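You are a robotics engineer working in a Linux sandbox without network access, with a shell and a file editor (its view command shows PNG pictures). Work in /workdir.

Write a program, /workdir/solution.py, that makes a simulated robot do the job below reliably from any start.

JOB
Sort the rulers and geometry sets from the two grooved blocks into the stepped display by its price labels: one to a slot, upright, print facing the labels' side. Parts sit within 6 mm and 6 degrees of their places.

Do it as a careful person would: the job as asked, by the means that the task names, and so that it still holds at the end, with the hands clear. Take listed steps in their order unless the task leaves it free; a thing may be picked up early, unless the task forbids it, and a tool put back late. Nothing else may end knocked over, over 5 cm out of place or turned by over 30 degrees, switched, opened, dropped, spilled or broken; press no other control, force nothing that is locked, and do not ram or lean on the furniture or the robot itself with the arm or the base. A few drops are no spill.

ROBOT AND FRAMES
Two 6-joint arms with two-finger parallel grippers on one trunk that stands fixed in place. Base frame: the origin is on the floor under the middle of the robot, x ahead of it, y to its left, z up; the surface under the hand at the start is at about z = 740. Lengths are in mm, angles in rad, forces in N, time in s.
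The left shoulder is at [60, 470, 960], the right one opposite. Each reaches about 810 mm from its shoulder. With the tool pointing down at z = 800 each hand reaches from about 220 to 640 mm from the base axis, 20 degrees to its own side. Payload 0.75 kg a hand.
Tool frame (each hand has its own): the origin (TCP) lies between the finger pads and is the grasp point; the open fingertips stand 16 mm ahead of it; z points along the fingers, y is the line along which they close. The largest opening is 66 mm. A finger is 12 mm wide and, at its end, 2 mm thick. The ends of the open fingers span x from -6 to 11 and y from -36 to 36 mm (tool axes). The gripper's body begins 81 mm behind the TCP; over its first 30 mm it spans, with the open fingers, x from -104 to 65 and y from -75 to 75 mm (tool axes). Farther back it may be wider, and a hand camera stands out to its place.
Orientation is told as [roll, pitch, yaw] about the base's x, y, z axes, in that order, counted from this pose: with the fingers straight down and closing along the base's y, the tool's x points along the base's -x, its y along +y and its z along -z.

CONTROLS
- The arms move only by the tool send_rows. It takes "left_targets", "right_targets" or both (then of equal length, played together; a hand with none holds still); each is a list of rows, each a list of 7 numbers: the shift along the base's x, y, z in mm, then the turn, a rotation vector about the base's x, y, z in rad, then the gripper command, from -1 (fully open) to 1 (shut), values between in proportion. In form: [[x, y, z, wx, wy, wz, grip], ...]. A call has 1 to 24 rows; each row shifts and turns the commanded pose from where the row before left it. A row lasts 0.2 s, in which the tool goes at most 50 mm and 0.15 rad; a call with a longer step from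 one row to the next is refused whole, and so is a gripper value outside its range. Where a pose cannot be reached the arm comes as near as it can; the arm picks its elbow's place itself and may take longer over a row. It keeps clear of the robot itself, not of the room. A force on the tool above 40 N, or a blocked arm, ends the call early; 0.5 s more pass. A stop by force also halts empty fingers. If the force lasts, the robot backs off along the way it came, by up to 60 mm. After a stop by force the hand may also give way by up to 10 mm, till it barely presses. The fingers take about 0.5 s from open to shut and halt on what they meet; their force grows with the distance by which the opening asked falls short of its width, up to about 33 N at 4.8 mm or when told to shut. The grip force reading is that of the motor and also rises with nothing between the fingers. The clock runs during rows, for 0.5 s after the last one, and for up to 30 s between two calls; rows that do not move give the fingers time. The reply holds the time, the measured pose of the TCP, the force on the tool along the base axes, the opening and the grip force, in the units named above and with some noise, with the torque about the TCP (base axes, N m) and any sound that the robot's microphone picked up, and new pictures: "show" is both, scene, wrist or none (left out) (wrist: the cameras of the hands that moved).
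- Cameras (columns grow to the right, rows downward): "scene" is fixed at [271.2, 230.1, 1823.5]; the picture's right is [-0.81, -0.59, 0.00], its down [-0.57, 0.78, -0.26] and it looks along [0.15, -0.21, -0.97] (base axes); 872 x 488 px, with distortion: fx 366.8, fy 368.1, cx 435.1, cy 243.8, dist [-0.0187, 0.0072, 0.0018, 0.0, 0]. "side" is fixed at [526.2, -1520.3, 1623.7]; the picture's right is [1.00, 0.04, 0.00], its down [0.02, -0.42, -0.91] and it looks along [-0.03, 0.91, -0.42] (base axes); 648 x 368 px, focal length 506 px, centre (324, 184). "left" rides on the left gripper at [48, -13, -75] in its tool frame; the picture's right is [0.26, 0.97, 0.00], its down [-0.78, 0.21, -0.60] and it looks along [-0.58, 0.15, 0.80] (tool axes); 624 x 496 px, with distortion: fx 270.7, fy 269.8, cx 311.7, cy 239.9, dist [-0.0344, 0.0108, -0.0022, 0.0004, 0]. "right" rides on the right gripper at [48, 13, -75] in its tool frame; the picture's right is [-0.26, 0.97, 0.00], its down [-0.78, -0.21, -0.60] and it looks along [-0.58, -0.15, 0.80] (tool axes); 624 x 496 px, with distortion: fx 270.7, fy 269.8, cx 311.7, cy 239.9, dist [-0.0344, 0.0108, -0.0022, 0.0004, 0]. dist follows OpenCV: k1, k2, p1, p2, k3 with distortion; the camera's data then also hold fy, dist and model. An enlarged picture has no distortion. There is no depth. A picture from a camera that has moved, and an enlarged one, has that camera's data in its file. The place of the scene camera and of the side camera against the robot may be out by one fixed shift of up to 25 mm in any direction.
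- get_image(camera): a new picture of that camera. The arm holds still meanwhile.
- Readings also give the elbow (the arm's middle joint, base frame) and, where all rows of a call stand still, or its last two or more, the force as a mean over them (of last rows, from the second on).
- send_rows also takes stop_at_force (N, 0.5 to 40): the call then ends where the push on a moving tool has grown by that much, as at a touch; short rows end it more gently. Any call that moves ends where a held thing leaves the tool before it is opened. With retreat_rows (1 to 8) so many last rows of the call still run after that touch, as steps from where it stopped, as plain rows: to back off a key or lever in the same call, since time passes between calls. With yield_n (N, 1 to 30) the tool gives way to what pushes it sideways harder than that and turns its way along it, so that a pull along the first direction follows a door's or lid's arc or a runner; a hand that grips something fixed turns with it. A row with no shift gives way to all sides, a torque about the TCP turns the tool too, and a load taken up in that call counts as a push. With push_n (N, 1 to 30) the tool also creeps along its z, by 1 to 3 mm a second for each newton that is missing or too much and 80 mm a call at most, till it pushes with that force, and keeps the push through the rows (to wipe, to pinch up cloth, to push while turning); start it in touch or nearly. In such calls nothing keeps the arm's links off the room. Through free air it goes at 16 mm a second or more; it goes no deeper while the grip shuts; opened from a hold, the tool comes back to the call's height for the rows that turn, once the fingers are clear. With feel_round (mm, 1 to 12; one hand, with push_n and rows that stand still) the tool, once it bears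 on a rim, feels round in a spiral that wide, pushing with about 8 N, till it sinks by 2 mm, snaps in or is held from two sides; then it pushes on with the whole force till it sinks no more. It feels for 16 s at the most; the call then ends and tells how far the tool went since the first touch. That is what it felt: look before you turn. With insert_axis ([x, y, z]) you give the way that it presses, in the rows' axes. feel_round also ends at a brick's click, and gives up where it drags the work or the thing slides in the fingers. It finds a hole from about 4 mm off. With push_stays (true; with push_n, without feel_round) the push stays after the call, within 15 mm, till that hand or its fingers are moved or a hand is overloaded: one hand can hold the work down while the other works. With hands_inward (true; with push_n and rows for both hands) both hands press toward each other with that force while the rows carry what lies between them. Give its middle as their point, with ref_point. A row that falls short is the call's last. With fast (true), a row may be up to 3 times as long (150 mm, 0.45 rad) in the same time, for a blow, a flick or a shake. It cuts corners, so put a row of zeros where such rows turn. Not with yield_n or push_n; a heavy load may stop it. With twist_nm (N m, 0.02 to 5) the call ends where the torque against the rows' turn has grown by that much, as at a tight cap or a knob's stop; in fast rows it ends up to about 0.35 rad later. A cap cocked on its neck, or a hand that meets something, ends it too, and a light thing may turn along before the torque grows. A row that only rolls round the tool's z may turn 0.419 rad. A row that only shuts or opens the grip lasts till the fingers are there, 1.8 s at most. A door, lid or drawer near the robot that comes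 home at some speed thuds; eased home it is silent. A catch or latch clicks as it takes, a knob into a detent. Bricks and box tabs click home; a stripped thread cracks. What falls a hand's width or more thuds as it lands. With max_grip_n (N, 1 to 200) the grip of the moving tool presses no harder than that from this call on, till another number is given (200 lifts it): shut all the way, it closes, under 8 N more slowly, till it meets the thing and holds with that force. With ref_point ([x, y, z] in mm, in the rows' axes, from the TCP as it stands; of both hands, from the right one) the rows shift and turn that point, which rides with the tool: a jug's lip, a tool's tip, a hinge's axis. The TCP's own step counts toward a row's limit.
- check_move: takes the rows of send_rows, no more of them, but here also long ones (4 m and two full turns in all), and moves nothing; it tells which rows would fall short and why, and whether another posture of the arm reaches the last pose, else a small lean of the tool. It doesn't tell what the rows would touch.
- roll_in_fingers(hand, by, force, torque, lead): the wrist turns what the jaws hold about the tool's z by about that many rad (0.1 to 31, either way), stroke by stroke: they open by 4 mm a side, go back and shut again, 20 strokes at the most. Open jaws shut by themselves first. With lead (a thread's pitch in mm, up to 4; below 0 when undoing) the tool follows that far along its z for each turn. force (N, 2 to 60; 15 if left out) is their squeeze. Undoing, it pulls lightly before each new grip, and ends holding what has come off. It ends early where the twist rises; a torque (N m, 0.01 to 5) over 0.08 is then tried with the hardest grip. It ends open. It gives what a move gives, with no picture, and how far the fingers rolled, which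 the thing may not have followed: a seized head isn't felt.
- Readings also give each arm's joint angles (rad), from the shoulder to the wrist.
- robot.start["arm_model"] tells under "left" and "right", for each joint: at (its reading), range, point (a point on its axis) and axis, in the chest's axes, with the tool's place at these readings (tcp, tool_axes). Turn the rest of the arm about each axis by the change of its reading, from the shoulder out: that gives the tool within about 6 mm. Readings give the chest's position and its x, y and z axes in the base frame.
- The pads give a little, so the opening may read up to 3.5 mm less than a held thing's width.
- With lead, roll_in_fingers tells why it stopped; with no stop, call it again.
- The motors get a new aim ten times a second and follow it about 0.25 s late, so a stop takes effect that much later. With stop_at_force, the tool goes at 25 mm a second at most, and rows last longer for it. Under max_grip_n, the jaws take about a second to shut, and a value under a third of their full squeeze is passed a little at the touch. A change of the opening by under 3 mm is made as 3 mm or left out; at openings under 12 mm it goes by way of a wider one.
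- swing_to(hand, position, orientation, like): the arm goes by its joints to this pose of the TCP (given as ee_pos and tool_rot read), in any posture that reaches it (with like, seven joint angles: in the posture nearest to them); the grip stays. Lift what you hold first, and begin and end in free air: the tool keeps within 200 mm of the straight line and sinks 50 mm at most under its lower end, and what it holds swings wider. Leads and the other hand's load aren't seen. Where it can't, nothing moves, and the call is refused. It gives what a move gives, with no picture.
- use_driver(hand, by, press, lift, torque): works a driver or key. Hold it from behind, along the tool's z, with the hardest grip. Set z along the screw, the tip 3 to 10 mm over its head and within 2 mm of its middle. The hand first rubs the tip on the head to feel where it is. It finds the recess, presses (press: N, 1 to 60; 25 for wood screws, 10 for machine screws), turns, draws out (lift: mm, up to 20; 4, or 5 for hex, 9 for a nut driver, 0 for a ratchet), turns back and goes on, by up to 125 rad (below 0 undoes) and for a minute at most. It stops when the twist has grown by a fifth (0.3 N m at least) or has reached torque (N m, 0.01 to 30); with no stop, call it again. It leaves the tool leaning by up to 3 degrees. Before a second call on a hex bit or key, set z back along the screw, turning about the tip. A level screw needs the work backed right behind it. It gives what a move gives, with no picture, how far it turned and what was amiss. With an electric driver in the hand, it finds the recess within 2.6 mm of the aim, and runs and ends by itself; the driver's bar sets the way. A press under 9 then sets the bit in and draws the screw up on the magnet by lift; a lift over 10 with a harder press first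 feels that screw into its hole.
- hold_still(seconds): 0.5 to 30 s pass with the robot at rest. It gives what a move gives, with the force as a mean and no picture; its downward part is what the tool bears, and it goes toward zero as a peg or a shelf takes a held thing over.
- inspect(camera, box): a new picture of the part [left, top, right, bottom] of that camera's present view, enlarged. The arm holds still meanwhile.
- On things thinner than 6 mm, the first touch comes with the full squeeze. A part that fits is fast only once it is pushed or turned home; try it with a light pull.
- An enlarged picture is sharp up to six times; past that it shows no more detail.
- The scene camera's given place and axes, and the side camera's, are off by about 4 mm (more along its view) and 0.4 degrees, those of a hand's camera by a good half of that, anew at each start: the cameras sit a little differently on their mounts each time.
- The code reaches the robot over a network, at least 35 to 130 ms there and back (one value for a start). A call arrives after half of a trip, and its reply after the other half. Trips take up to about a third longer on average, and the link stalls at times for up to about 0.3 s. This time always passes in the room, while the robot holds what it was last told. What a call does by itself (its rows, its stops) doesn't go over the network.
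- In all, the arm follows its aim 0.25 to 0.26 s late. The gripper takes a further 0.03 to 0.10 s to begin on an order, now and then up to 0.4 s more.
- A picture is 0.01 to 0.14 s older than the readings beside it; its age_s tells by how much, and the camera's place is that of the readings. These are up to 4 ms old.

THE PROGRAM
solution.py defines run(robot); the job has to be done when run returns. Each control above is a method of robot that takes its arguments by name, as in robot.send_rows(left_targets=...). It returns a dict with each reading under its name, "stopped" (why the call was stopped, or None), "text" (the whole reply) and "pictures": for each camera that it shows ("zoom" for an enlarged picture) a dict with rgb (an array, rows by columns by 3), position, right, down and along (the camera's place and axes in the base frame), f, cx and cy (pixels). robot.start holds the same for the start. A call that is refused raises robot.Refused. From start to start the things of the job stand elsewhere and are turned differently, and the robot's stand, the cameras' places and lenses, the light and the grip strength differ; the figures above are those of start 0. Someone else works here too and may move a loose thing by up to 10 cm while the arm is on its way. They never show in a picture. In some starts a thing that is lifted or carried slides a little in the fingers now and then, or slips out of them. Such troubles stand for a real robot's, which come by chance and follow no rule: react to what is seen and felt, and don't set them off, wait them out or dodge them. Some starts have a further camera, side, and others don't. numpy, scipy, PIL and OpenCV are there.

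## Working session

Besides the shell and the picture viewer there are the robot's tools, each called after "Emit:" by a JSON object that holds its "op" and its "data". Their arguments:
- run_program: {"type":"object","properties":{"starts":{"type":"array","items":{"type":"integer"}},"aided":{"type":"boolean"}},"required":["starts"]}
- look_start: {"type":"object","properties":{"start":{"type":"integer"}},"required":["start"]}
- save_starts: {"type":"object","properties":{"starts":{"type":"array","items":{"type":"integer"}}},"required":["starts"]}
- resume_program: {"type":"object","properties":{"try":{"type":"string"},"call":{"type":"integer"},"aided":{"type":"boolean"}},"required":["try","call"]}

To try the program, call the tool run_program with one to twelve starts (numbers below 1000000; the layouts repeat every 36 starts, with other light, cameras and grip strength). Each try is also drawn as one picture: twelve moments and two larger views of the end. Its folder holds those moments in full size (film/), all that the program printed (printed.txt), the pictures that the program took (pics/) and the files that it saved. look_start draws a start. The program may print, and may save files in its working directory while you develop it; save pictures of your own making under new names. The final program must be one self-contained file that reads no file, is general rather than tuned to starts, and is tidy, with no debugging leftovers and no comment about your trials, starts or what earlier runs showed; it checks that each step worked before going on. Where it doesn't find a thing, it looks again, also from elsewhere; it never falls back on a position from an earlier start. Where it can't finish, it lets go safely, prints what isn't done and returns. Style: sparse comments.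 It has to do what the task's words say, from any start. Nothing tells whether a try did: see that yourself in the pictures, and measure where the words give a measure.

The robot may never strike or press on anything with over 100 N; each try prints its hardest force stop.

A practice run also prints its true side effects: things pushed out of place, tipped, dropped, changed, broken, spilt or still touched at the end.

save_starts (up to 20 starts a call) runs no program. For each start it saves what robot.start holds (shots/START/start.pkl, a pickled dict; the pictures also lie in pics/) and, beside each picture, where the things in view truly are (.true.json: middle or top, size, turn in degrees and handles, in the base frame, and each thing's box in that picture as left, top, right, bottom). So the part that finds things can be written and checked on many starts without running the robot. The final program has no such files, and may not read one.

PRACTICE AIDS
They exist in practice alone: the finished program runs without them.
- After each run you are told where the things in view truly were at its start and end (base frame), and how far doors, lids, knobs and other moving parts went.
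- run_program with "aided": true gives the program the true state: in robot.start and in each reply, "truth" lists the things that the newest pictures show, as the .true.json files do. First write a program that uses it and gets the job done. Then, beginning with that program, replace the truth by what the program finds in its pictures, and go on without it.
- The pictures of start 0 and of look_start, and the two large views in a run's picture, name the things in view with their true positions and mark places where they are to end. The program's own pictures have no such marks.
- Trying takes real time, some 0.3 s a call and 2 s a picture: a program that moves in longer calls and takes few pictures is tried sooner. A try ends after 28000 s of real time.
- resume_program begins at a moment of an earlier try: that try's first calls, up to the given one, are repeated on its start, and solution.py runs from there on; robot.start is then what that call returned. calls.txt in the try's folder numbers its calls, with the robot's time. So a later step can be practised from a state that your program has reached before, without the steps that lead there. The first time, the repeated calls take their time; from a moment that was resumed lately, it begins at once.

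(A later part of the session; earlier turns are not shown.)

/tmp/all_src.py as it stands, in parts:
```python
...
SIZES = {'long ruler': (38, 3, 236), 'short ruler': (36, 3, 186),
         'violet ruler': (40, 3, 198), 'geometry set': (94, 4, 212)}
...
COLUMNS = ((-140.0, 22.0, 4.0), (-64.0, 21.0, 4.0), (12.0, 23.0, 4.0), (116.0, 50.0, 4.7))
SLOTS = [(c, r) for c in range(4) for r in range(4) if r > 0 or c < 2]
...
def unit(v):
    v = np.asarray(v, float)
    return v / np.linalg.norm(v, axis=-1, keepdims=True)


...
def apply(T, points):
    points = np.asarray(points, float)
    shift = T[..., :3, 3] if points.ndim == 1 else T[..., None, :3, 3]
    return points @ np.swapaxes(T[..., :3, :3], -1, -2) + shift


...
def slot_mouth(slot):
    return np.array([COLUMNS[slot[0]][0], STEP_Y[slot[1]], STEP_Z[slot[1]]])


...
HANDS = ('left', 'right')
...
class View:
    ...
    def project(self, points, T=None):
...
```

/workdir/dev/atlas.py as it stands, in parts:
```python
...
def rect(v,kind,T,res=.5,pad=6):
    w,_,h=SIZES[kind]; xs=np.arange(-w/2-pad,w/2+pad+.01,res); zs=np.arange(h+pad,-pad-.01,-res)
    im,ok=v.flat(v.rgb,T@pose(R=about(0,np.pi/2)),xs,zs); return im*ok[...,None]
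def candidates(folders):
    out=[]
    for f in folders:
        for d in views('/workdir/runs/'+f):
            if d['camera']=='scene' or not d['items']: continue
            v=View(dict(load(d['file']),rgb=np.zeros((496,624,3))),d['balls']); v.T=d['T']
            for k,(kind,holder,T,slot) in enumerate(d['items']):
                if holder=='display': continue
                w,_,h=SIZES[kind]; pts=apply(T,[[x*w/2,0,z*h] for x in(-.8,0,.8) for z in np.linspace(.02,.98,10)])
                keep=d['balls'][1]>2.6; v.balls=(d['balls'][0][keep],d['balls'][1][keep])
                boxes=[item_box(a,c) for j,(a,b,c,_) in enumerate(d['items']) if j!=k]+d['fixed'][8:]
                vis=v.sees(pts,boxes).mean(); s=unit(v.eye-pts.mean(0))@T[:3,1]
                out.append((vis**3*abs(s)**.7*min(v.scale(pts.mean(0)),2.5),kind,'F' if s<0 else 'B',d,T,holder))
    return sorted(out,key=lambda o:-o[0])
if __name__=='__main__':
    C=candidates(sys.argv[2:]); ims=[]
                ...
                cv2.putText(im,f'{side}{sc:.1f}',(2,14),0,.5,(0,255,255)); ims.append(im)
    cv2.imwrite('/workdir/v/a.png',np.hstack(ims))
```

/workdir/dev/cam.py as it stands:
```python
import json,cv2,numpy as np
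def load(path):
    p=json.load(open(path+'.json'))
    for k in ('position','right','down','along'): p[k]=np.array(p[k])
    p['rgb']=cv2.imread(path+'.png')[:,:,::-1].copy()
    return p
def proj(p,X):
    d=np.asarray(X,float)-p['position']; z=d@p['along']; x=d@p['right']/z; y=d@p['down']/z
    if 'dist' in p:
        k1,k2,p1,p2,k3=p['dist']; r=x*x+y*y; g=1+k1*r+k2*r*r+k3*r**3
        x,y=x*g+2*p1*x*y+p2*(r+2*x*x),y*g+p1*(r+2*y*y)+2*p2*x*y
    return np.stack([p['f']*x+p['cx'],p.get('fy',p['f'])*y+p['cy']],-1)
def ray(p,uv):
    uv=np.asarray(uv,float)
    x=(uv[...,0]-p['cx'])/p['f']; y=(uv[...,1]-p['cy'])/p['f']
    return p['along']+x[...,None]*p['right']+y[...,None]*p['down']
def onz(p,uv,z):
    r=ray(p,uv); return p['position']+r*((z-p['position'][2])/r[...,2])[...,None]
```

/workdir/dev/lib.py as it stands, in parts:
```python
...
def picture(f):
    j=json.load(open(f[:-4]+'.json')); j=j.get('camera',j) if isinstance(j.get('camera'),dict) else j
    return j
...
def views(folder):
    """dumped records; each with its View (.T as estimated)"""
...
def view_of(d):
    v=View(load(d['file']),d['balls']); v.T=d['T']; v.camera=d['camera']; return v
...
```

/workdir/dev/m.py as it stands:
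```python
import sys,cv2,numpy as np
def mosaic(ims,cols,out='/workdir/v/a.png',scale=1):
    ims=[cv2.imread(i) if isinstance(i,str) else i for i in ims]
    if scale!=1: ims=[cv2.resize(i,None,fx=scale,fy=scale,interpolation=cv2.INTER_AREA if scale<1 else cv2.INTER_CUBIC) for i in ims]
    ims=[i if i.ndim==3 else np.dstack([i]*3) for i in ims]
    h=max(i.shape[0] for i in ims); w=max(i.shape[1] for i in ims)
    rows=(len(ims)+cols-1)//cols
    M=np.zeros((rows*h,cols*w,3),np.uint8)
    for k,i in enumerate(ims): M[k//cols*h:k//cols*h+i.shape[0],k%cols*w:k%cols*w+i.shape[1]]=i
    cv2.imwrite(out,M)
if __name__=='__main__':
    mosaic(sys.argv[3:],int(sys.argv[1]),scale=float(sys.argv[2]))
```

Emit:
{"op": "run_program", "data": {"starts": [4,5,7,46,12,49,16,17,18,20], "aided": true}}

```text
start 4: the program ran to its end; ended at 1041 s after 707 calls; force stops 0; side effects: sort violet is still touched; picture: runs/015_start4/film.png
truly, at the start (base frame, mm): stepped display middle [455.0, -30.0, 788.0], turned 166.0 degrees; long ruler middle [644.0, -240.0, 867.0], turned -100.0 degrees; short ruler middle [590.0, -237.0, 842.0], turned -100.0 degrees; long ruler middle [573.0, -346.0, 867.0], turned -100.0 degrees; short ruler middle [469.0, -323.0, 842.0], turned 80.0 degrees; violet ruler middle [485.0, -235.0, 848.0], turned -100.0 degrees; geometry set middle [623.0, -334.0, 855.0], turned -100.0 degrees; long ruler middle [565.0, 291.0, 867.0], turned -68.0 degrees; short ruler middle [527.0, 243.0, 842.0], turned -68.0 degrees; violet ruler middle [534.0, 365.0, 848.0], turned -68.0 degrees; geometry set middle [531.0, -258.0, 855.0], turned 80.0 degrees; long ruler middle [489.0, 341.0, 867.0], turned 112.0 degrees; short ruler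 middle [393.0, 297.0, 842.0], turned -68.0 degrees; violet ruler middle [429.0, 209.0, 848.0], turned 112.0 degrees; geometry set middle [469.0, 241.0, 855.0], turned -68.0 degrees; grooved block middle [478.0, 277.0, 762.0], turned -68.0 degrees
truly, at the end (base frame, mm): stepped display middle [455.0, -30.0, 788.0], turned 166.0 degrees; long ruler middle [645.0, -240.0, 867.0], turned -100.0 degrees; short ruler middle [590.0, -237.0, 842.0], turned -100.0 degrees; long ruler middle [596.0, -45.0, 881.0], turned 165.0 degrees; short ruler middle [533.0, 16.0, 841.0], turned 166.0 degrees; violet ruler middle [486.0, -235.0, 848.0], turned -100.0 degrees; geometry set middle [624.0, -333.0, 855.0], turned -100.0 degrees; long ruler middle [585.0, -85.0, 896.0], turned 166.0 degrees; short ruler middle [511.0, -66.0, 871.0], turned 166.0 degrees; violet ruler middle [449.0, -6.0, 862.0], turned 166.0 degrees; geometry set middle [531.0, -258.0, 855.0], turned 80.0 degrees; long ruler middle [606.0, -3.0, 866.0], turned 165.0 degrees; short ruler middle [522.0, -26.0, 856.0], turned 166.0 degrees; violet ruler middle [421.0, -45.0, 952.0], turned 166.0 degrees; geometry set middle [347.0, 19.0, 869.0], turned 166.0 degrees; grooved block middle [549.0, -286.0, 762.0], turned -100.0 degrees
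Trouble('the violet ruler does not go into its slot')

start 5: the program ran to its end; ended at 307 s after 199 calls; force stops 0; side effects: sort long is still touched; picture: runs/015_start5/film.png
truly, at the start (base frame, mm): stepped display middle [505.0, 70.0, 788.0], turned -91.0 degrees; long ruler middle [562.0, -279.0, 867.0], turned -120.0 degrees; short ruler middle [512.0, -257.0, 842.0], turned -120.0 degrees; long ruler middle [458.0, -353.0, 867.0], turned -120.0 degrees; short ruler middle [369.0, -295.0, 842.0], turned 60.0 degrees; violet ruler middle [415.0, -218.0, 848.0], turned -120.0 degrees; geometry set middle [510.0, -359.0, 855.0], turned -120.0 degrees; long ruler middle [496.0, 429.0, 867.0], turned -82.0 degrees; short ruler middle [447.0, 392.0, 842.0], turned -82.0 degrees; violet ruler middle [483.0, 508.0, 848.0], turned -82.0 degrees; geometry set middle [450.0, -255.0, 855.0], turned 60.0 degrees; long ruler middle [434.0, 497.0, 867.0], turned 98.0 degrees; short ruler middle [330.0, 477.0, 842.0], turned -82.0 degrees; violet ruler middle [343.0, 383.0, 848.0], turned 98.0 degrees; geometry set middle [390.0, 405.0, 855.0], turned -82.0 degrees; grooved block middle [457.0, -288.0, 762.0], turned -120.0 degrees
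truly, at the end (base frame, mm): stepped display middle [505.0, 70.0, 788.0], turned -91.0 degrees; long ruler middle [562.0, -279.0, 867.0], turned -120.0 degrees; short ruler middle [512.0, -257.0, 842.0], turned -120.0 degrees; long ruler middle [458.0, -353.0, 867.0], turned -120.0 degrees; short ruler middle [369.0, -295.0, 842.0], turned 60.0 degrees; violet ruler middle [415.0, -218.0, 848.0], turned -120.0 degrees; geometry set middle [510.0, -359.0, 855.0], turned -120.0 degrees; long ruler middle [446.0, 244.0, 939.0], turned -91.0 degrees; short ruler middle [447.0, 392.0, 842.0], turned -82.0 degrees; violet ruler middle [484.0, 508.0, 848.0], turned -82.0 degrees; geometry set middle [450.0, -255.0, 855.0], turned 60.0 degrees; long ruler middle [434.0, 497.0, 867.0], turned 98.0 degrees; short ruler middle [330.0, 477.0, 842.0], turned -82.0 degrees; violet ruler middle [343.0, 383.0, 848.0], turned 98.0 degrees; geometry set middle [390.0, 405.0, 855.0], turned -82.0 degrees; grooved block middle [408.0, 437.0, 762.0], turned -82.0 degrees
Trouble('the long ruler does not go into its slot')

start 7: the program ran to its end; ended at 299 s after 190 calls; force stops 0; side effects: sort short is still touched; picture: runs/015_start7/film.png
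truly, at the start (base frame, mm): stepped display middle [440.0, 56.0, 788.0], turned -98.0 degrees; long ruler middle [605.0, -201.0, 867.0], turned -85.0 degrees; short ruler middle [552.0, -213.0, 842.0], turned -85.0 degrees; long ruler middle [563.0, -322.0, 867.0], turned -85.0 degrees; short ruler middle [457.0, -326.0, 842.0], turned 95.0 degrees; violet ruler middle [450.0, -237.0, 848.0], turned -85.0 degrees; geometry set middle [609.0, -297.0, 855.0], turned -85.0 degrees; long ruler middle [487.0, 352.0, 867.0], turned -95.0 degrees; short ruler middle [430.0, 327.0, 842.0], turned -95.0 degrees; violet ruler middle [492.0, 432.0, 848.0], turned -95.0 degrees; geometry set middle [500.0, -247.0, 855.0], turned 95.0 degrees; long ruler middle [441.0, 431.0, 867.0], turned 85.0 degrees; short ruler middle [335.0, 435.0, 842.0], turned -95.0 degrees; violet ruler middle [328.0, 340.0, 848.0], turned 85.0 degrees; geometry set middle [378.0, 351.0, 855.0], turned -95.0 degrees; header board middle [490.0, -857.0, 871.0], turned -82.0 degrees
truly, at the end (base frame, mm): stepped display middle [440.0, 56.0, 788.0], turned -98.0 degrees; long ruler middle [605.0, -201.0, 867.0], turned -85.0 degrees; short ruler middle [552.0, -213.0, 842.0], turned -85.0 degrees; long ruler middle [563.0, -322.0, 867.0], turned -85.0 degrees; short ruler middle [457.0, -326.0, 842.0], turned 95.0 degrees; violet ruler middle [450.0, -237.0, 848.0], turned -85.0 degrees; geometry set middle [609.0, -297.0, 855.0], turned -85.0 degrees; long ruler middle [487.0, 352.0, 867.0], turned -95.0 degrees; short ruler middle [430.0, 327.0, 842.0], turned -95.0 degrees; violet ruler middle [492.0, 432.0, 848.0], turned -95.0 degrees; geometry set middle [500.0, -247.0, 855.0], turned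 95.0 degrees; long ruler middle [441.0, 431.0, 867.0], turned 85.0 degrees; short ruler middle [512.0, 116.0, 958.0], turned -98.0 degrees; violet ruler middle [328.0, 340.0, 848.0], turned 85.0 degrees; geometry set middle [378.0, 351.0, 855.0], turned -95.0 degrees; shelf plan middle [703.0, 95.0, 879.0], turned -88.0 degrees
Trouble('the short ruler does not go into its slot')

start 46: the program ran to its end; ended at 290 s after 188 calls; force stops 0; side effects: sort long is still touched; picture: runs/015_start46/film.png
truly, at the start (base frame, mm): stepped display middle [493.0, 64.0, 788.0], turned -97.0 degrees; long ruler middle [515.0, -265.0, 867.0], turned -111.0 degrees; short ruler middle [462.0, -252.0, 842.0], turned -111.0 degrees; long ruler middle [424.0, -355.0, 867.0], turned -111.0 degrees; short ruler middle [327.0, -312.0, 842.0], turned 69.0 degrees; violet ruler middle [360.0, -228.0, 848.0], turned -111.0 degrees; geometry set middle [476.0, -353.0, 855.0], turned -111.0 degrees; long ruler middle [462.0, 369.0, 867.0], turned -88.0 degrees; short ruler middle [409.0, 337.0, 842.0], turned -88.0 degrees; violet ruler middle [458.0, 449.0, 848.0], turned -88.0 degrees; geometry set middle [400.0, -260.0, 855.0], turned 69.0 degrees; long ruler middle [408.0, 442.0, 867.0], turned 92.0 degrees; short ruler middle [302.0, 433.0, 842.0], turned -88.0 degrees; violet ruler middle [306.0, 338.0, 848.0], turned 92.0 degrees; geometry set middle [354.0, 355.0, 855.0], turned -88.0 degrees; grooved block middle [412.0, -291.0, 762.0], turned -111.0 degrees
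truly, at the end (base frame, mm): stepped display middle [493.0, 64.0, 788.0], turned -97.0 degrees; long ruler middle [515.0, -265.0, 867.0], turned -111.0 degrees; short ruler middle [462.0, -252.0, 842.0], turned -111.0 degrees; long ruler middle [424.0, -355.0, 867.0], turned -111.0 degrees; short ruler middle [327.0, -312.0, 842.0], turned 69.0 degrees; violet ruler middle [360.0, -228.0, 848.0], turned -111.0 degrees; geometry set middle [476.0, -353.0, 855.0], turned -111.0 degrees; long ruler middle [451.0, 234.0, 937.0], turned -97.0 degrees; short ruler middle [409.0, 337.0, 842.0], turned -88.0 degrees; violet ruler middle [458.0, 449.0, 848.0], turned -88.0 degrees; geometry set middle [400.0, -260.0, 855.0], turned 69.0 degrees; long ruler middle [408.0, 442.0, 867.0], turned 92.0 degrees; short ruler middle [302.0, 433.0, 842.0], turned -88.0 degrees; violet ruler middle [306.0, 338.0, 848.0], turned 92.0 degrees; geometry set middle [354.0, 355.0, 855.0], turned -88.0 degrees; grooved block middle [375.0, 386.0, 762.0], turned -88.0 degrees
Trouble('the long ruler does not go into its slot')

start 12: the program ran to its end; ended at 337 s after 227 calls; force stops 0; side effects: sort long is still touched; picture: runs/015_start12/film.png
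truly, at the start (base frame, mm): stepped display middle [457.0, 104.0, 788.0], turned -171.0 degrees; long ruler middle [478.0, -132.0, 867.0], turned -102.0 degrees; short ruler middle [424.0, -127.0, 842.0], turned -102.0 degrees; long ruler middle [402.0, -235.0, 867.0], turned -102.0 degrees; short ruler middle [300.0, -208.0, 842.0], turned 78.0 degrees; violet ruler middle [319.0, -120.0, 848.0], turned -102.0 degrees; geometry set middle [453.0, -225.0, 855.0], turned -102.0 degrees; long ruler middle [571.0, 427.0, 867.0], turned -55.0 degrees; short ruler middle [543.0, 372.0, 842.0], turned -55.0 degrees; violet ruler middle [524.0, 492.0, 848.0], turned -55.0 degrees; geometry set middle [364.0, -145.0, 855.0], turned 78.0 degrees; long ruler middle [485.0, 459.0, 867.0], turned 125.0 degrees; short ruler middle [401.0, 395.0, 842.0], turned -55.0 degrees; violet ruler middle [455.0, 317.0, 848.0], turned 125.0 degrees; geometry set middle [487.0, 357.0, 855.0], turned -55.0 degrees; grooved block middle [381.0, -174.0, 762.0], turned -102.0 degrees
truly, at the end (base frame, mm): stepped display middle [457.0, 104.0, 788.0], turned -171.0 degrees; long ruler middle [478.0, -132.0, 867.0], turned -102.0 degrees; short ruler middle [424.0, -127.0, 842.0], turned -102.0 degrees; long ruler middle [579.0, 189.0, 941.0], turned -171.0 degrees; short ruler middle [300.0, -208.0, 842.0], turned 78.0 degrees; violet ruler middle [319.0, -120.0, 848.0], turned -102.0 degrees; geometry set middle [453.0, -225.0, 855.0], turned -102.0 degrees; long ruler middle [571.0, 427.0, 867.0], turned -55.0 degrees; short ruler middle [543.0, 372.0, 842.0], turned -55.0 degrees; violet ruler middle [524.0, 492.0, 848.0], turned -55.0 degrees; geometry set middle [364.0, -145.0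, 855.0], turned 78.0 degrees; long ruler middle [485.0, 459.0, 867.0], turned 125.0 degrees; short ruler middle [401.0, 395.0, 842.0], turned -55.0 degrees; violet ruler middle [455.0, 317.0, 848.0], turned 125.0 degrees; geometry set middle [487.0, 357.0, 855.0], turned -55.0 degrees; shelf plan middle [801.0, 22.0, 879.0], turned -91.0 degrees
Trouble('the long ruler does not go into its slot')

start 49: the program ran to its end; ended at 340 s after 233 calls; force stops 0; side effects: sort set is still touched; picture: runs/015_start49/film.png
truly, at the start (base frame, mm): stepped display middle [457.0, 52.0, 788.0], turned 8.0 degrees; long ruler middle [553.0, -227.0, 867.0], turned -116.0 degrees; short ruler middle [501.0, -209.0, 842.0], turned -116.0 degrees; long ruler middle [454.0, -309.0, 867.0], turned -116.0 degrees; short ruler middle [362.0, -257.0, 842.0], turned 64.0 degrees; violet ruler middle [402.0, -177.0, 848.0], turned -116.0 degrees; geometry set middle [506.0, -311.0, 855.0], turned -116.0 degrees; long ruler middle [499.0, 422.0, 867.0], turned -118.0 degrees; short ruler middle [438.0, 421.0, 842.0], turned -118.0 degrees; violet ruler middle [535.0, 494.0, 848.0], turned -118.0 degrees; geometry set middle [439.0, -212.0, 855.0], turned 64.0 degrees; long ruler middle [488.0, 513.0, 867.0], turned 62.0 degrees; short ruler middle [391.0, 557.0, 842.0], turned -118.0 degrees; violet ruler middle [348.0, 473.0, 848.0], turned 62.0 degrees; geometry set middle [398.0, 464.0, 855.0], turned -118.0 degrees; grooved block middle [448.0, -244.0, 762.0], turned -116.0 degrees
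truly, at the end (base frame, mm): stepped display middle [457.0, 52.0, 788.0], turned 8.0 degrees; long ruler middle [553.0, -227.0, 867.0], turned -116.0 degrees; short ruler middle [501.0, -209.0, 842.0], turned -116.0 degrees; long ruler middle [454.0, -309.0, 867.0], turned -116.0 degrees; short ruler middle [362.0, -257.0, 842.0], turned 64.0 degrees; violet ruler middle [402.0, -177.0, 848.0], turned -116.0 degrees; geometry set middle [579.0, 91.0, 955.0], turned 8.0 degrees; long ruler middle [499.0, 422.0, 867.0], turned -118.0 degrees; short ruler middle [438.0, 421.0, 842.0], turned -118.0 degrees; violet ruler middle [535.0, 494.0, 848.0], turned -118.0 degrees; geometry set middle [439.0, -212.0, 855.0], turned 64.0 degrees; long ruler middle [488.0, 513.0, 867.0], turned 62.0 degrees; short ruler middle [391.0, 557.0, 842.0], turned -118.0 degrees; violet ruler middle [348.0, 473.0, 848.0], turned 62.0 degrees; geometry set middle [398.0, 464.0, 855.0], turned -118.0 degrees; grooved block middle [448.0, -244.0, 762.0], turned -116.0 degrees
Trouble('the geometry set does not go into its slot')

start 16: the program ran to its end; ended at 315 s after 202 calls; force stops 0; side effects: sort long is still touched; picture: runs/015_start16/film.png
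truly, at the start (base frame, mm): stepped display middle [493.0, 3.0, 788.0], turned -162.0 degrees; long ruler middle [689.0, -277.0, 867.0], turned -118.0 degrees; short ruler middle [638.0, -258.0, 842.0], turned -118.0 degrees; long ruler middle [588.0, -356.0, 867.0], turned -118.0 degrees; short ruler middle [497.0, -303.0, 842.0], turned 62.0 degrees; violet ruler middle [539.0, -223.0, 848.0], turned -118.0 degrees; geometry set middle [640.0, -360.0, 855.0], turned -118.0 degrees; long ruler middle [589.0, 472.0, 867.0], turned -47.0 degrees; short ruler middle [570.0, 413.0, 842.0], turned -47.0 degrees; violet ruler middle [533.0, 530.0, 848.0], turned -47.0 degrees; geometry set middle [575.0, -259.0, 855.0], turned 62.0 degrees; long ruler middle [500.0, 491.0, 867.0], turned 133.0 degrees; short ruler middle [426.0, 415.0, 842.0], turned -47.0 degrees; violet ruler middle [491.0, 346.0, 848.0], turned 133.0 degrees; geometry set middle [517.0, 391.0, 855.0], turned -47.0 degrees; grooved block middle [512.0, 428.0, 762.0], turned -47.0 degrees
truly, at the end (base frame, mm): stepped display middle [493.0, 3.0, 788.0], turned -162.0 degrees; long ruler middle [689.0, -277.0, 867.0], turned -118.0 degrees; short ruler middle [638.0, -258.0, 842.0], turned -118.0 degrees; long ruler middle [588.0, -356.0, 867.0], turned -118.0 degrees; short ruler middle [497.0, -303.0, 842.0], turned 62.0 degrees; violet ruler middle [539.0, -223.0, 848.0], turned -118.0 degrees; geometry set middle [640.0, -360.0, 855.0], turned -118.0 degrees; long ruler middle [640.0, 31.0, 963.0], turned -162.0 degrees; short ruler middle [570.0, 413.0, 842.0], turned -47.0 degrees; violet ruler middle [533.0, 530.0, 848.0], turned -47.0 degrees; geometry set middle [575.0, -259.0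, 855.0], turned 62.0 degrees; long ruler middle [500.0, 491.0, 867.0], turned 133.0 degrees; short ruler middle [426.0, 415.0, 842.0], turned -47.0 degrees; violet ruler middle [491.0, 346.0, 848.0], turned 133.0 degrees; geometry set middle [517.0, 391.0, 855.0], turned -47.0 degrees; shelf plan middle [806.0, 105.0, 879.0], turned -91.0 degrees
Trouble('the long ruler does not go into its slot')

start 17: the program ran to its end; ended at 280 s after 143 calls; force stops 0; side effects: sort long is still touched; picture: runs/015_start17/film.png
truly, at the start (base frame, mm): stepped display middle [460.0, 33.0, 788.0], turned 173.0 degrees; long ruler middle [492.0, -206.0, 867.0], turned -91.0 degrees; short ruler middle [438.0, -212.0, 842.0], turned -91.0 degrees; long ruler middle [438.0, -322.0, 867.0], turned -91.0 degrees; short ruler middle [332.0, -314.0, 842.0], turned 89.0 degrees; violet ruler middle [334.0, -224.0, 848.0], turned -91.0 degrees; geometry set middle [486.0, -302.0, 855.0], turned -91.0 degrees; long ruler middle [528.0, 254.0, 867.0], turned -93.0 degrees; short ruler middle [472.0, 227.0, 842.0], turned -93.0 degrees; violet ruler middle [531.0, 334.0, 848.0], turned -93.0 degrees; geometry set middle [383.0, -241.0, 855.0], turned 89.0 degrees; long ruler middle [480.0, 332.0, 867.0], turned 87.0 degrees; short ruler middle [374.0, 333.0, 842.0], turned -93.0 degrees; violet ruler middle [369.0, 238.0, 848.0], turned 87.0 degrees; geometry set middle [419.0, 250.0, 855.0], turned -93.0 degrees; grooved block middle [443.0, 279.0, 762.0], turned -93.0 degrees
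truly, at the end (base frame, mm): stepped display middle [460.0, 33.0, 788.0], turned 173.0 degrees; long ruler middle [492.0, -206.0, 867.0], turned -91.0 degrees; short ruler middle [438.0, -212.0, 842.0], turned -91.0 degrees; long ruler middle [260.0, 3.0, 1236.0], turned -70.0 degrees; short ruler middle [332.0, -314.0, 842.0], turned 89.0 degrees; violet ruler middle [335.0, -224.0, 848.0], turned -91.0 degrees; geometry set middle [486.0, -302.0, 855.0], turned -91.0 degrees; long ruler middle [528.0, 254.0, 867.0], turned -93.0 degrees; short ruler middle [472.0, 227.0, 842.0], turned -93.0 degrees; violet ruler middle [531.0, 334.0, 848.0], turned -93.0 degrees; geometry set middle [383.0, -241.0, 855.0], turned 89.0 degrees; long ruler middle [607.0, 79.0, 866.0], turned 173.0 degrees; short ruler middle [374.0, 333.0, 842.0], turned -93.0 degrees; violet ruler middle [369.0, 238.0, 848.0], turned 87.0 degrees; geometry set middle [419.0, 250.0, 855.0], turned -93.0 degrees
Trouble('the right arm has no free way')

start 18: the program ran to its end; ended at 170 s after 84 calls; force stops 0; side effects: none; picture: runs/015_start18/film.png
truly, at the start (base frame, mm): stepped display middle [404.0, 27.0, 788.0], turned 95.0 degrees; long ruler middle [531.0, -210.0, 867.0], turned -73.0 degrees; short ruler middle [481.0, -233.0, 842.0], turned -73.0 degrees; long ruler middle [515.0, -338.0, 867.0], turned -73.0 degrees; short ruler middle [412.0, -363.0, 842.0], turned 107.0 degrees; violet ruler middle [387.0, -277.0, 848.0], turned -73.0 degrees; geometry set middle [554.0, -304.0, 855.0], turned -73.0 degrees; long ruler middle [543.0, 327.0, 867.0], turned -83.0 degrees; short ruler middle [493.0, 291.0, 842.0], turned -83.0 degrees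; violet ruler middle [532.0, 407.0, 848.0], turned -83.0 degrees; geometry set middle [438.0, -277.0, 855.0], turned 107.0 degrees; long ruler middle [483.0, 396.0, 867.0], turned 97.0 degrees; short ruler middle [378.0, 378.0, 842.0], turned -83.0 degrees; violet ruler middle [390.0, 284.0, 848.0], turned 97.0 degrees; geometry set middle [437.0, 305.0, 855.0], turned -83.0 degrees; header board middle [440.0, -907.0, 871.0], turned -82.0 degrees
truly, at the end (base frame, mm): stepped display middle [404.0, 27.0, 788.0], turned 95.0 degrees; long ruler middle [531.0, -210.0, 867.0], turned -73.0 degrees; short ruler middle [481.0, -233.0, 842.0], turned -73.0 degrees; long ruler middle [515.0, -338.0, 867.0], turned -73.0 degrees; short ruler middle [412.0, -363.0, 842.0], turned 107.0 degrees; violet ruler middle [387.0, -277.0, 848.0], turned -73.0 degrees; geometry set middle [554.0, -304.0, 855.0], turned -73.0 degrees; long ruler middle [543.0, 327.0, 867.0], turned -83.0 degrees; short ruler middle [493.0, 291.0, 842.0], turned -83.0 degrees; violet ruler middle [532.0, 407.0, 848.0], turned -83.0 degrees; geometry set middle [438.0, -277.0, 855.0], turned 107.0 degrees; long ruler middle [483.0, 396.0, 867.0], turned 97.0 degrees; short ruler middle [378.0, 378.0, 842.0], turned -83.0 degrees; violet ruler middle [390.0, 284.0, 848.0], turned 97.0 degrees; geometry set middle [437.0, 305.0, 855.0], turned -83.0 degrees; grooved block middle [456.0, 337.0, 762.0], turned -83.0 degrees
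Trouble('the geometry set is not between the fingers')

start 20: the program ran to its end; ended at 715 s after 454 calls; force stops 0; side effects: sort violet is still touched; picture: runs/015_start20/film.png
truly, at the start (base frame, mm): stepped display middle [485.0, 67.0, 788.0], turned -87.0 degrees; long ruler middle [576.0, -205.0, 867.0], turned -93.0 degrees; short ruler middle [522.0, -208.0, 842.0], turned -93.0 degrees; long ruler middle [517.0, -318.0, 867.0], turned -93.0 degrees; short ruler middle [412.0, -307.0, 842.0], turned 87.0 degrees; violet ruler middle [418.0, -217.0, 848.0], turned -93.0 degrees; geometry set middle [566.0, -300.0, 855.0], turned -93.0 degrees; long ruler middle [484.0, 440.0, 867.0], turned -75.0 degrees; short ruler middle [440.0, 397.0, 842.0], turned -75.0 degrees; violet ruler middle [462.0, 517.0, 848.0], turned -75.0 degrees; geometry set middle [466.0, -235.0, 855.0], turned 87.0 degrees; long ruler middle [415.0, 499.0, 867.0], turned 105.0 degrees; short ruler middle [314.0, 467.0, 842.0], turned -75.0 degrees; violet ruler middle [338.0, 376.0, 848.0], turned 105.0 degrees; geometry set middle [382.0, 403.0, 855.0], turned -75.0 degrees; header board middle [440.0, -857.0, 871.0], turned -82.0 degrees
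truly, at the end (base frame, mm): stepped display middle [485.0, 67.0, 788.0], turned -87.0 degrees; long ruler middle [576.0, -205.0, 867.0], turned -93.0 degrees; short ruler middle [522.0, -208.0, 842.0], turned -93.0 degrees; long ruler middle [411.0, 203.0, 866.0], turned -87.0 degrees; short ruler middle [501.0, 132.0, 871.0], turned -87.0 degrees; violet ruler middle [418.0, -217.0, 848.0], turned -93.0 degrees; geometry set middle [566.0, -300.0, 855.0], turned -93.0 degrees; long ruler middle [455.0, 205.0, 881.0], turned -86.0 degrees; short ruler middle [459.0, 130.0, 856.0], turned -87.0 degrees; violet ruler middle [283.0, 116.0, 1064.0], turned 25.0 degrees; geometry set middle [466.0, -235.0, 855.0], turned 87.0 degrees; long ruler middle [497.0, 207.0, 896.0], turned -87.0 degrees; short ruler middle [543.0, 135.0, 886.0], turned -86.0 degrees; violet ruler middle [339.0, 375.0, 848.0], turned 105.0 degrees; geometry set middle [383.0, 403.0, 855.0], turned -75.0 degrees
Trouble('the left arm has no free way')
```

```bash
cd /workdir/runs; for s in 5 46; do echo == $s; grep -E "MOVE|truth|MISSED" 015_start$s/log.txt | cut -c1-150; grep foot 015_start$s/log.txt | head -22 | cut -d' ' -f3- | tr '\n' ' '; done
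```

```text
== 5
72 MOVE long ruler 0 (0, 0) ['L-30/-18']
96 truth long ruler [ 2.5 -1.5  5.1] -143.0 102 {'foot_top_z': [940.0, 1158.0]}
101 truth long ruler [ 2.  -1.3  5.9] -143.0 102 {'foot_top_z': [941.0, 1159.0]}
107 truth long ruler [-0.9 -2.4 -0.7] -90.0 90 {'foot_top_z': [815.0, 1052.0]}
121 MISSED [15.4 11.2] [0. 0.]
137 MISSED [15.3  4.6] [0. 0.]
150 MISSED [12.6  5.3] [0. 0.]
163 MISSED [15.8  3. ] [0. 0.]
175 MISSED [16.7  5.1] [0. 0.]
186 MISSED [10.7  5.3] [0. 0.]
199 MISSED [17.1  2.1] [0. 0.]
long ruler [ 2.5 -1.5  5.1] -143.0 102 {'foot_top_z': [940.0, 1158.0]} long ruler [ 2.  -1.3  5.9] -143.0 102 {'foot_top_z': [941.0, 1159.0]} long ruler [-0.9 -2.4 -0.7] -90.0 90 {'foot_top_z': [815.0, 1052.0]} [ 0.5  2.8 24.8] 0.0 [ 2.2  5.2 18.6] 0.0 [ 2.   4.4 12.7] 0.0 [2.4 4.  6.3] 0.0 [3.7 4.3 2. ] 0.0 [10.5  6.7  1.8] 5.8 [15.4 11.2  1.8] 11.8 [ 0.3  1.  25. ] 0.0 [ 0.9  3.  21.7] 0.0 [ 0.2  1.3 14.1] 0.0 [ 0.7 -0.4  7. ] 0.0 [ 0.8 -0.5  0.8] 0.0 [9.5 2.4 0.2] 5.4 [15.3  4.6 -0.3] 10.9 [ 1.2  1.8 26.7] 0.0 [ 0.3  1.2 19.2] 0.0 [-0.2 -0.1 12.7] 0.0 [-0.5 -1.1  6.4] 0.0 [-0.  -0.1  0.3] 0.0 == 46
71 MOVE long ruler 0 (0, 0) ['L-30/-18']
95 truth long ruler [-2.9  0.7 -1.8] -143.0 103 {'foot_top_z': [939.0, 1156.0]}
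100 truth long ruler [-3.9  0.1 -1.1] -143.0 103 {'foot_top_z': [941.0, 1157.0]}
106 truth long ruler [-0.7 -0.5 -4.6] -96.0 89 {'foot_top_z': [809.0, 1045.0]}
119 MISSED [11.3  1.9] [0. 0.]
129 MISSED [13.   1.9] [0. 0.]
143 MISSED [13.8  8.5] [0. 0.]
155 MISSED [15.9  6.6] [0. 0.]
165 MISSED [10.5  2.6] [0. 0.]
177 MISSED [10.6  3.1] [0. 0.]
188 MISSED [13.5  4.7] [0. 0.]
long ruler [-2.9  0.7 -1.8] -143.0 103 {'foot_top_z': [939.0, 1156.0]} long ruler [-3.9  0.1 -1.1] -143.0 103 {'foot_top_z': [941.0, 1157.0]} long ruler [-0.7 -0.5 -4.6] -96.0 89 {'foot_top_z': [809.0, 1045.0]} [ 0.4  1.3 24. ] 0.0 [-2.2 -2.  14. ] 0.0 [-0.3 -3.4  5. ] 0.0 [ 6.1 -0.   5. ] 6.0 [11.3  1.9  5.1] 12.1 [ 1.2 -2.8 22.3] 0.0 [-0.1 -2.4 14.7] 0.0 [-0.2 -2.7  7.5] 0.0 [ 6.6 -0.4  4. ] 2.6 [13.   1.9  3.9] 8.4 [ 0.2  1.8 26.2] 0.0 [ 1.2  0.1 19.5] 0.0 [ 0.9 -0.3 15. ] 0.0 [ 0.2 -0.3  8.9] 0.0 [0.2 1.1 3.9] 0.0 [8.4 4.4 3.4] 5.5 [13.8  8.5  3.2] 11.3 [-1.9 -1.  24.6] 0.0 [-2.5  1.3 18.9] 0.0 
```

```bash
cd /workdir/dev; cat > ov.py <<'E'
from lib import *
def overlay(d,which=None,scale=1):
    v=view_of(d); im=np.ascontiguousarray(np.clip(v.rgb[...,::-1]*1.2,0,255).astype(np.uint8))
    for kind,holder,T,slot in d['items']:
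        if which is None and holder not in HANDS: continue
        w,_,h=SIZES[kind]; p=v.project(apply(T,[[-w/2,0,0],[w/2,0,0],[w/2,0,h],[-w/2,0,h]]))
        for q in p: cv2.circle(im,tuple(int(x) for x in q),3,(0,0,255),1)
        for a,b in zip(p,np.roll(p,1,0)):
            for f in np.linspace(0,1,14): q=a+(b-a)*f; cv2.circle(im,tuple(int(x) for x in q),1,(0,255,255),-1)
    for s in SLOTS:
        m=slot_mouth(s); l,w=COLUMNS[s[0]][1:]
        for q in v.project(apply(d['things']['display'],m+[[-l,-w,0],[l,-w,0],[l,w,0],[-l,w,0]])): cv2.circle(im,tuple(int(x) for x in q),1,(0,255,0),-1)
    cv2.putText(im,f"{d['n']} {d['camera']} {d['caller']}",(2,14),0,.5,(0,255,255)); return im
def sheet(ims,cols=3,w=624):
    ims=[cv2.resize(i,(w,w*496//624)) for i in ims]; ims+=[0*ims[0]]*(-len(ims)%cols)
    cv2.imwrite('/workdir/v/a.png',np.vstack([np.hstack(ims[k:k+cols]) for k in range(0,len(ims),cols)]))
if __name__=='__main__':
    ims=[]
    for a in sys.argv[1:]:
        f,ns=a.split(':'); V=views('/workdir/runs/'+f)
        for n in ns.split(','): ims.append(overlay(min(V,key=lambda d:abs(d['n']-int(n)))))
    sheet(ims,min(3,len(ims)))
E
python ov.py 015_start46:95,100,106 015_start5:96,101,107
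```

```text
(no output)
```

View /workdir/v/a.png

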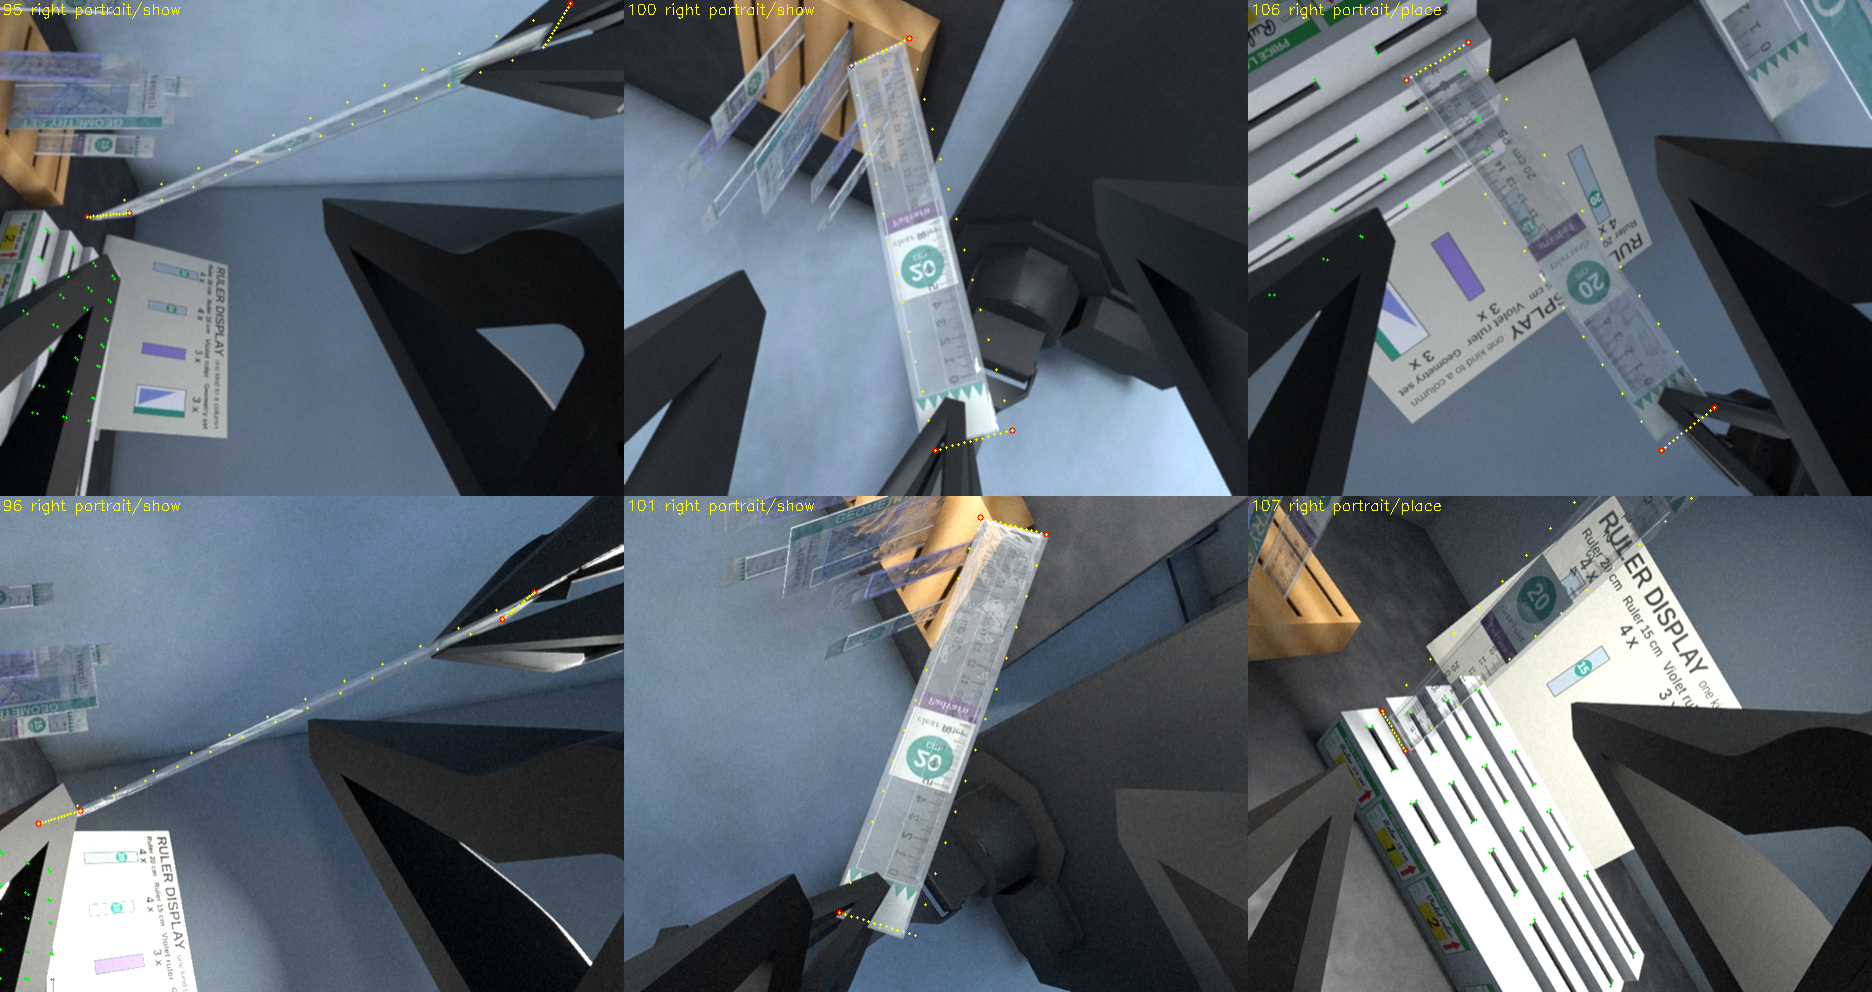

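```bash
cd /workdir/runs; grep -vE "drive|foot \[" 015_start46/log.txt | head -48 | cut -c1-110; sed -n '/MOVE/,/face/p' 015_start46/log.txt | grep drive | head -22 | cut -c1-110
```

```text
5 match scene display True 27.6 (1.0, 392) 1
6 match scene left block True 24.1 (0.7782426778242678, 186) 0
7 match scene right block True 23.3 (0.7154811715481172, 171) 0
8 match scene left block True 1.8 (0.803347280334728, 192) 0
9 match scene right block True 1.9 (0.7112970711297071, 170) 0
9 calibrate left 280 35.3
11 match left display True 30.3 (1.0, 335) 4
11 calibrate left 250 17.4
13 match left display True 9.3 (0.9712793733681462, 372) 5
13 calibrate left 264 7.1
16 match left display True 7.0 (0.9974424552429667, 390) 2
16 calibrate left 280 2.8
18 match left display True 2.9 (1.0, 392) 0
18 calibrate left 280 1.9
20 match left display True 1.9 (1.0, 385) 3
20 calibrate left 292 1.3
22 match left left block True 2.5 (0.5857740585774058, 140) 1
24 match left left block True 1.3 (0.6108786610878661, 146) 5
26 match left left block True 1.3 (0.7405857740585774, 177) 3
29 match left left block True 0.9 (0.6050420168067226, 144) 2
31 match left left block True 0.6 (0.553921568627451, 113) 0
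33 match left left block True 0.6 (0.5672268907563025, 135) 1
35 match left right block True 2.2 (0.6624472573839663, 157) 3
37 match left right block True 1.4 (0.7238493723849372, 173) 2
38 calibrate right 166 35.1
40 match right display True 30.4 (0.912, 342) 4
40 calibrate right 138 11.8
42 match right display True 9.8 (0.8760563380281691, 311) 2
42 calibrate right 162 5.2
44 match right display True 4.3 (0.8040540540540541, 238) 2
44 calibrate right 143 3.4
47 match right display True 3.4 (0.9945205479452055, 363) 1
47 calibrate right 169 1.7
49 match right display True 1.7 (0.9640102827763496, 375) 1
49 calibrate right 168 1.2
51 match right right block True 1.7 (0.5685483870967742, 141) 1
54 match right right block True 1.5 (0.44155844155844154, 102) 1
57 match right right block True 2.0 (0.7071129707112971, 169) 3
60 match right right block True 0.9 (0.6902654867256637, 156) 2
63 match right right block True 1.1 (0.41517857142857145, 93) 1
65 match right right block True 0.6 (0.5657370517928287, 142) 0
68 match right left block True 1.2 (0.6610878661087866, 158) 2
70 match right left block True 1.3 (0.7154811715481172, 171) 1
71 MOVE long ruler 0 (0, 0) ['L-30/-18']
80 arrived True
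81 grip left long ruler 1.5
94 face right 451 0.2 0.92
95 truth long ruler [-2.9  0.7 -1.8] -143.0 103 {'foot_top_z': [939.0, 1156.0]}
73 drive left 17 [ 0.8 -2.1 -8.1] [  6.  29. -13.  -2.  16.  16.] 19 24
74 drive left 2 [ 0.9 -1.9  0.4] [ 3. -2.  1.  4. -7. -1.] -19 -17
75 drive left 1 [ 0.5 -1.1  0.5] [ 2. -3.  4.  4. -7. -5.] 6 1
76 drive left 2 [-2.1  0.4 -1.1] [-1. -7. 13.  0. -6. -1.] 19 20
77 drive left 2 [-1.7 -0.5 -3. ] [ 0.  2.  8.  3. -1. -2.] 22 27
78 drive left 2 [-2.6 -0.7 -2.6] [ 1. -1. 11.  1. -2. -0.] 22 23
79 drive left 1 [-2.1  0.1 -3.6] [ 1.  1. 10. -3. -3. -0.] 23 21
80 drive left 1 [-0.4  0.5 -0. ] [-1.  1. -2. -1.  5.  0.] 4 -1
82 drive left 2 [-0.6  0.2  0.2] [-1. -0.  1.  2.  3. -2.] -19 -18
83 drive left 2 [ 0.1 -1.2  1.1] [ 3. -1. -3. -0.  2.  3.] -19 -18
84 drive left 2 [-0.6 -0.4  0.7] [ 1. -4.  2. -0. -1. -0.] -19 -15
85 drive left 2 [0.2 0.3 1.7] [-2. -3. -0.  3.  1. -4.] -19 -16
86 drive left 2 [-0.1 -0.5  1.4] [ 2. -6.  3. -1. -6. -3.] -19 -19
87 drive left 2 [ 0.9 -0.1  1.6] [  1.   3. -10.  -3.   7.   4.] -19 -18
88 drive left 2 [1.1 0.3 2.3] [  1.   4. -14.  -4.  10.   6.] -20 -26
89 drive left 2 [1.8 1.6 3.2] [ -5.   2. -13.   1.   8.  -1.] -24 -25
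90 drive left 1 [1.8 1.2 3.9] [ -3.   0. -14.  -1.   6.  -1.] -24 -21
91 drive left 1 [-0.2 -0.2  1.3] [ 1. -2. -2. -2.  1.  0.] -22 -14
92 drive left 16 [-3.5 -1.5  2.5] [ 15.   3. -11.  -8.   7.   1.] -19 -22
94 drive right 39 [  0.1   2.1 -11.4] [  5.  26.  -8.  24.   3. -16.] 19 21
```

```bash
cd /workdir/dev; cat > at2.py <<'E'
from lib import *
from atlas import rect
def held_views(folders,callers=('portrait/show',)):
    out=[]
    for f in folders:
        for d in views(f):
            if d['caller'] not in callers: continue
            H=[i for i in d['items'] if i[1] in HANDS]
            if not H: continue
            kind,holder,T,_=H[0]; j=picture(d['file']+'.png'); mid=apply(T,[0,0,SIZES[kind][2]/2]); s=unit(d['T'][:3,3]-mid)@T[:3,1]
            out.append(dict(d,kind=kind,P=T,s=s,px=j['f']/np.linalg.norm(d['T'][:3,3]-mid),folder=f))
    return out
if __name__=='__main__':
    H=held_views(sorted(glob.glob('/workdir/runs/015_*'))); ims=[]
    for kind in SIZES:
        if kind[0] not in sys.argv[1]: continue
        for side in (-1,1):
            c=sorted([h for h in H if h['kind']==kind and h['s']*side>.5],key=lambda h:-h['px']*abs(h['s']))
            for h in c[:int(sys.argv[2])]:
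                im=rect(view_of(h),kind,h['P'],.25,10)[...,::-1]; im=np.ascontiguousarray(np.clip(im*1.2,0,255).astype(np.uint8)); im=cv2.copyMakeBorder(im,1030-len(im),0,0,2,0)
                cv2.putText(im,f"{h['folder'][-7:]} {h['n']} {h['s']:.1f} {h['px']:.1f}",(2,14),0,.5,(0,255,255)); ims.append(im)
    cv2.imwrite('/workdir/v/a.png',np.hstack(ims))
E
python at2.py l 4
```

```text
(no output)
```

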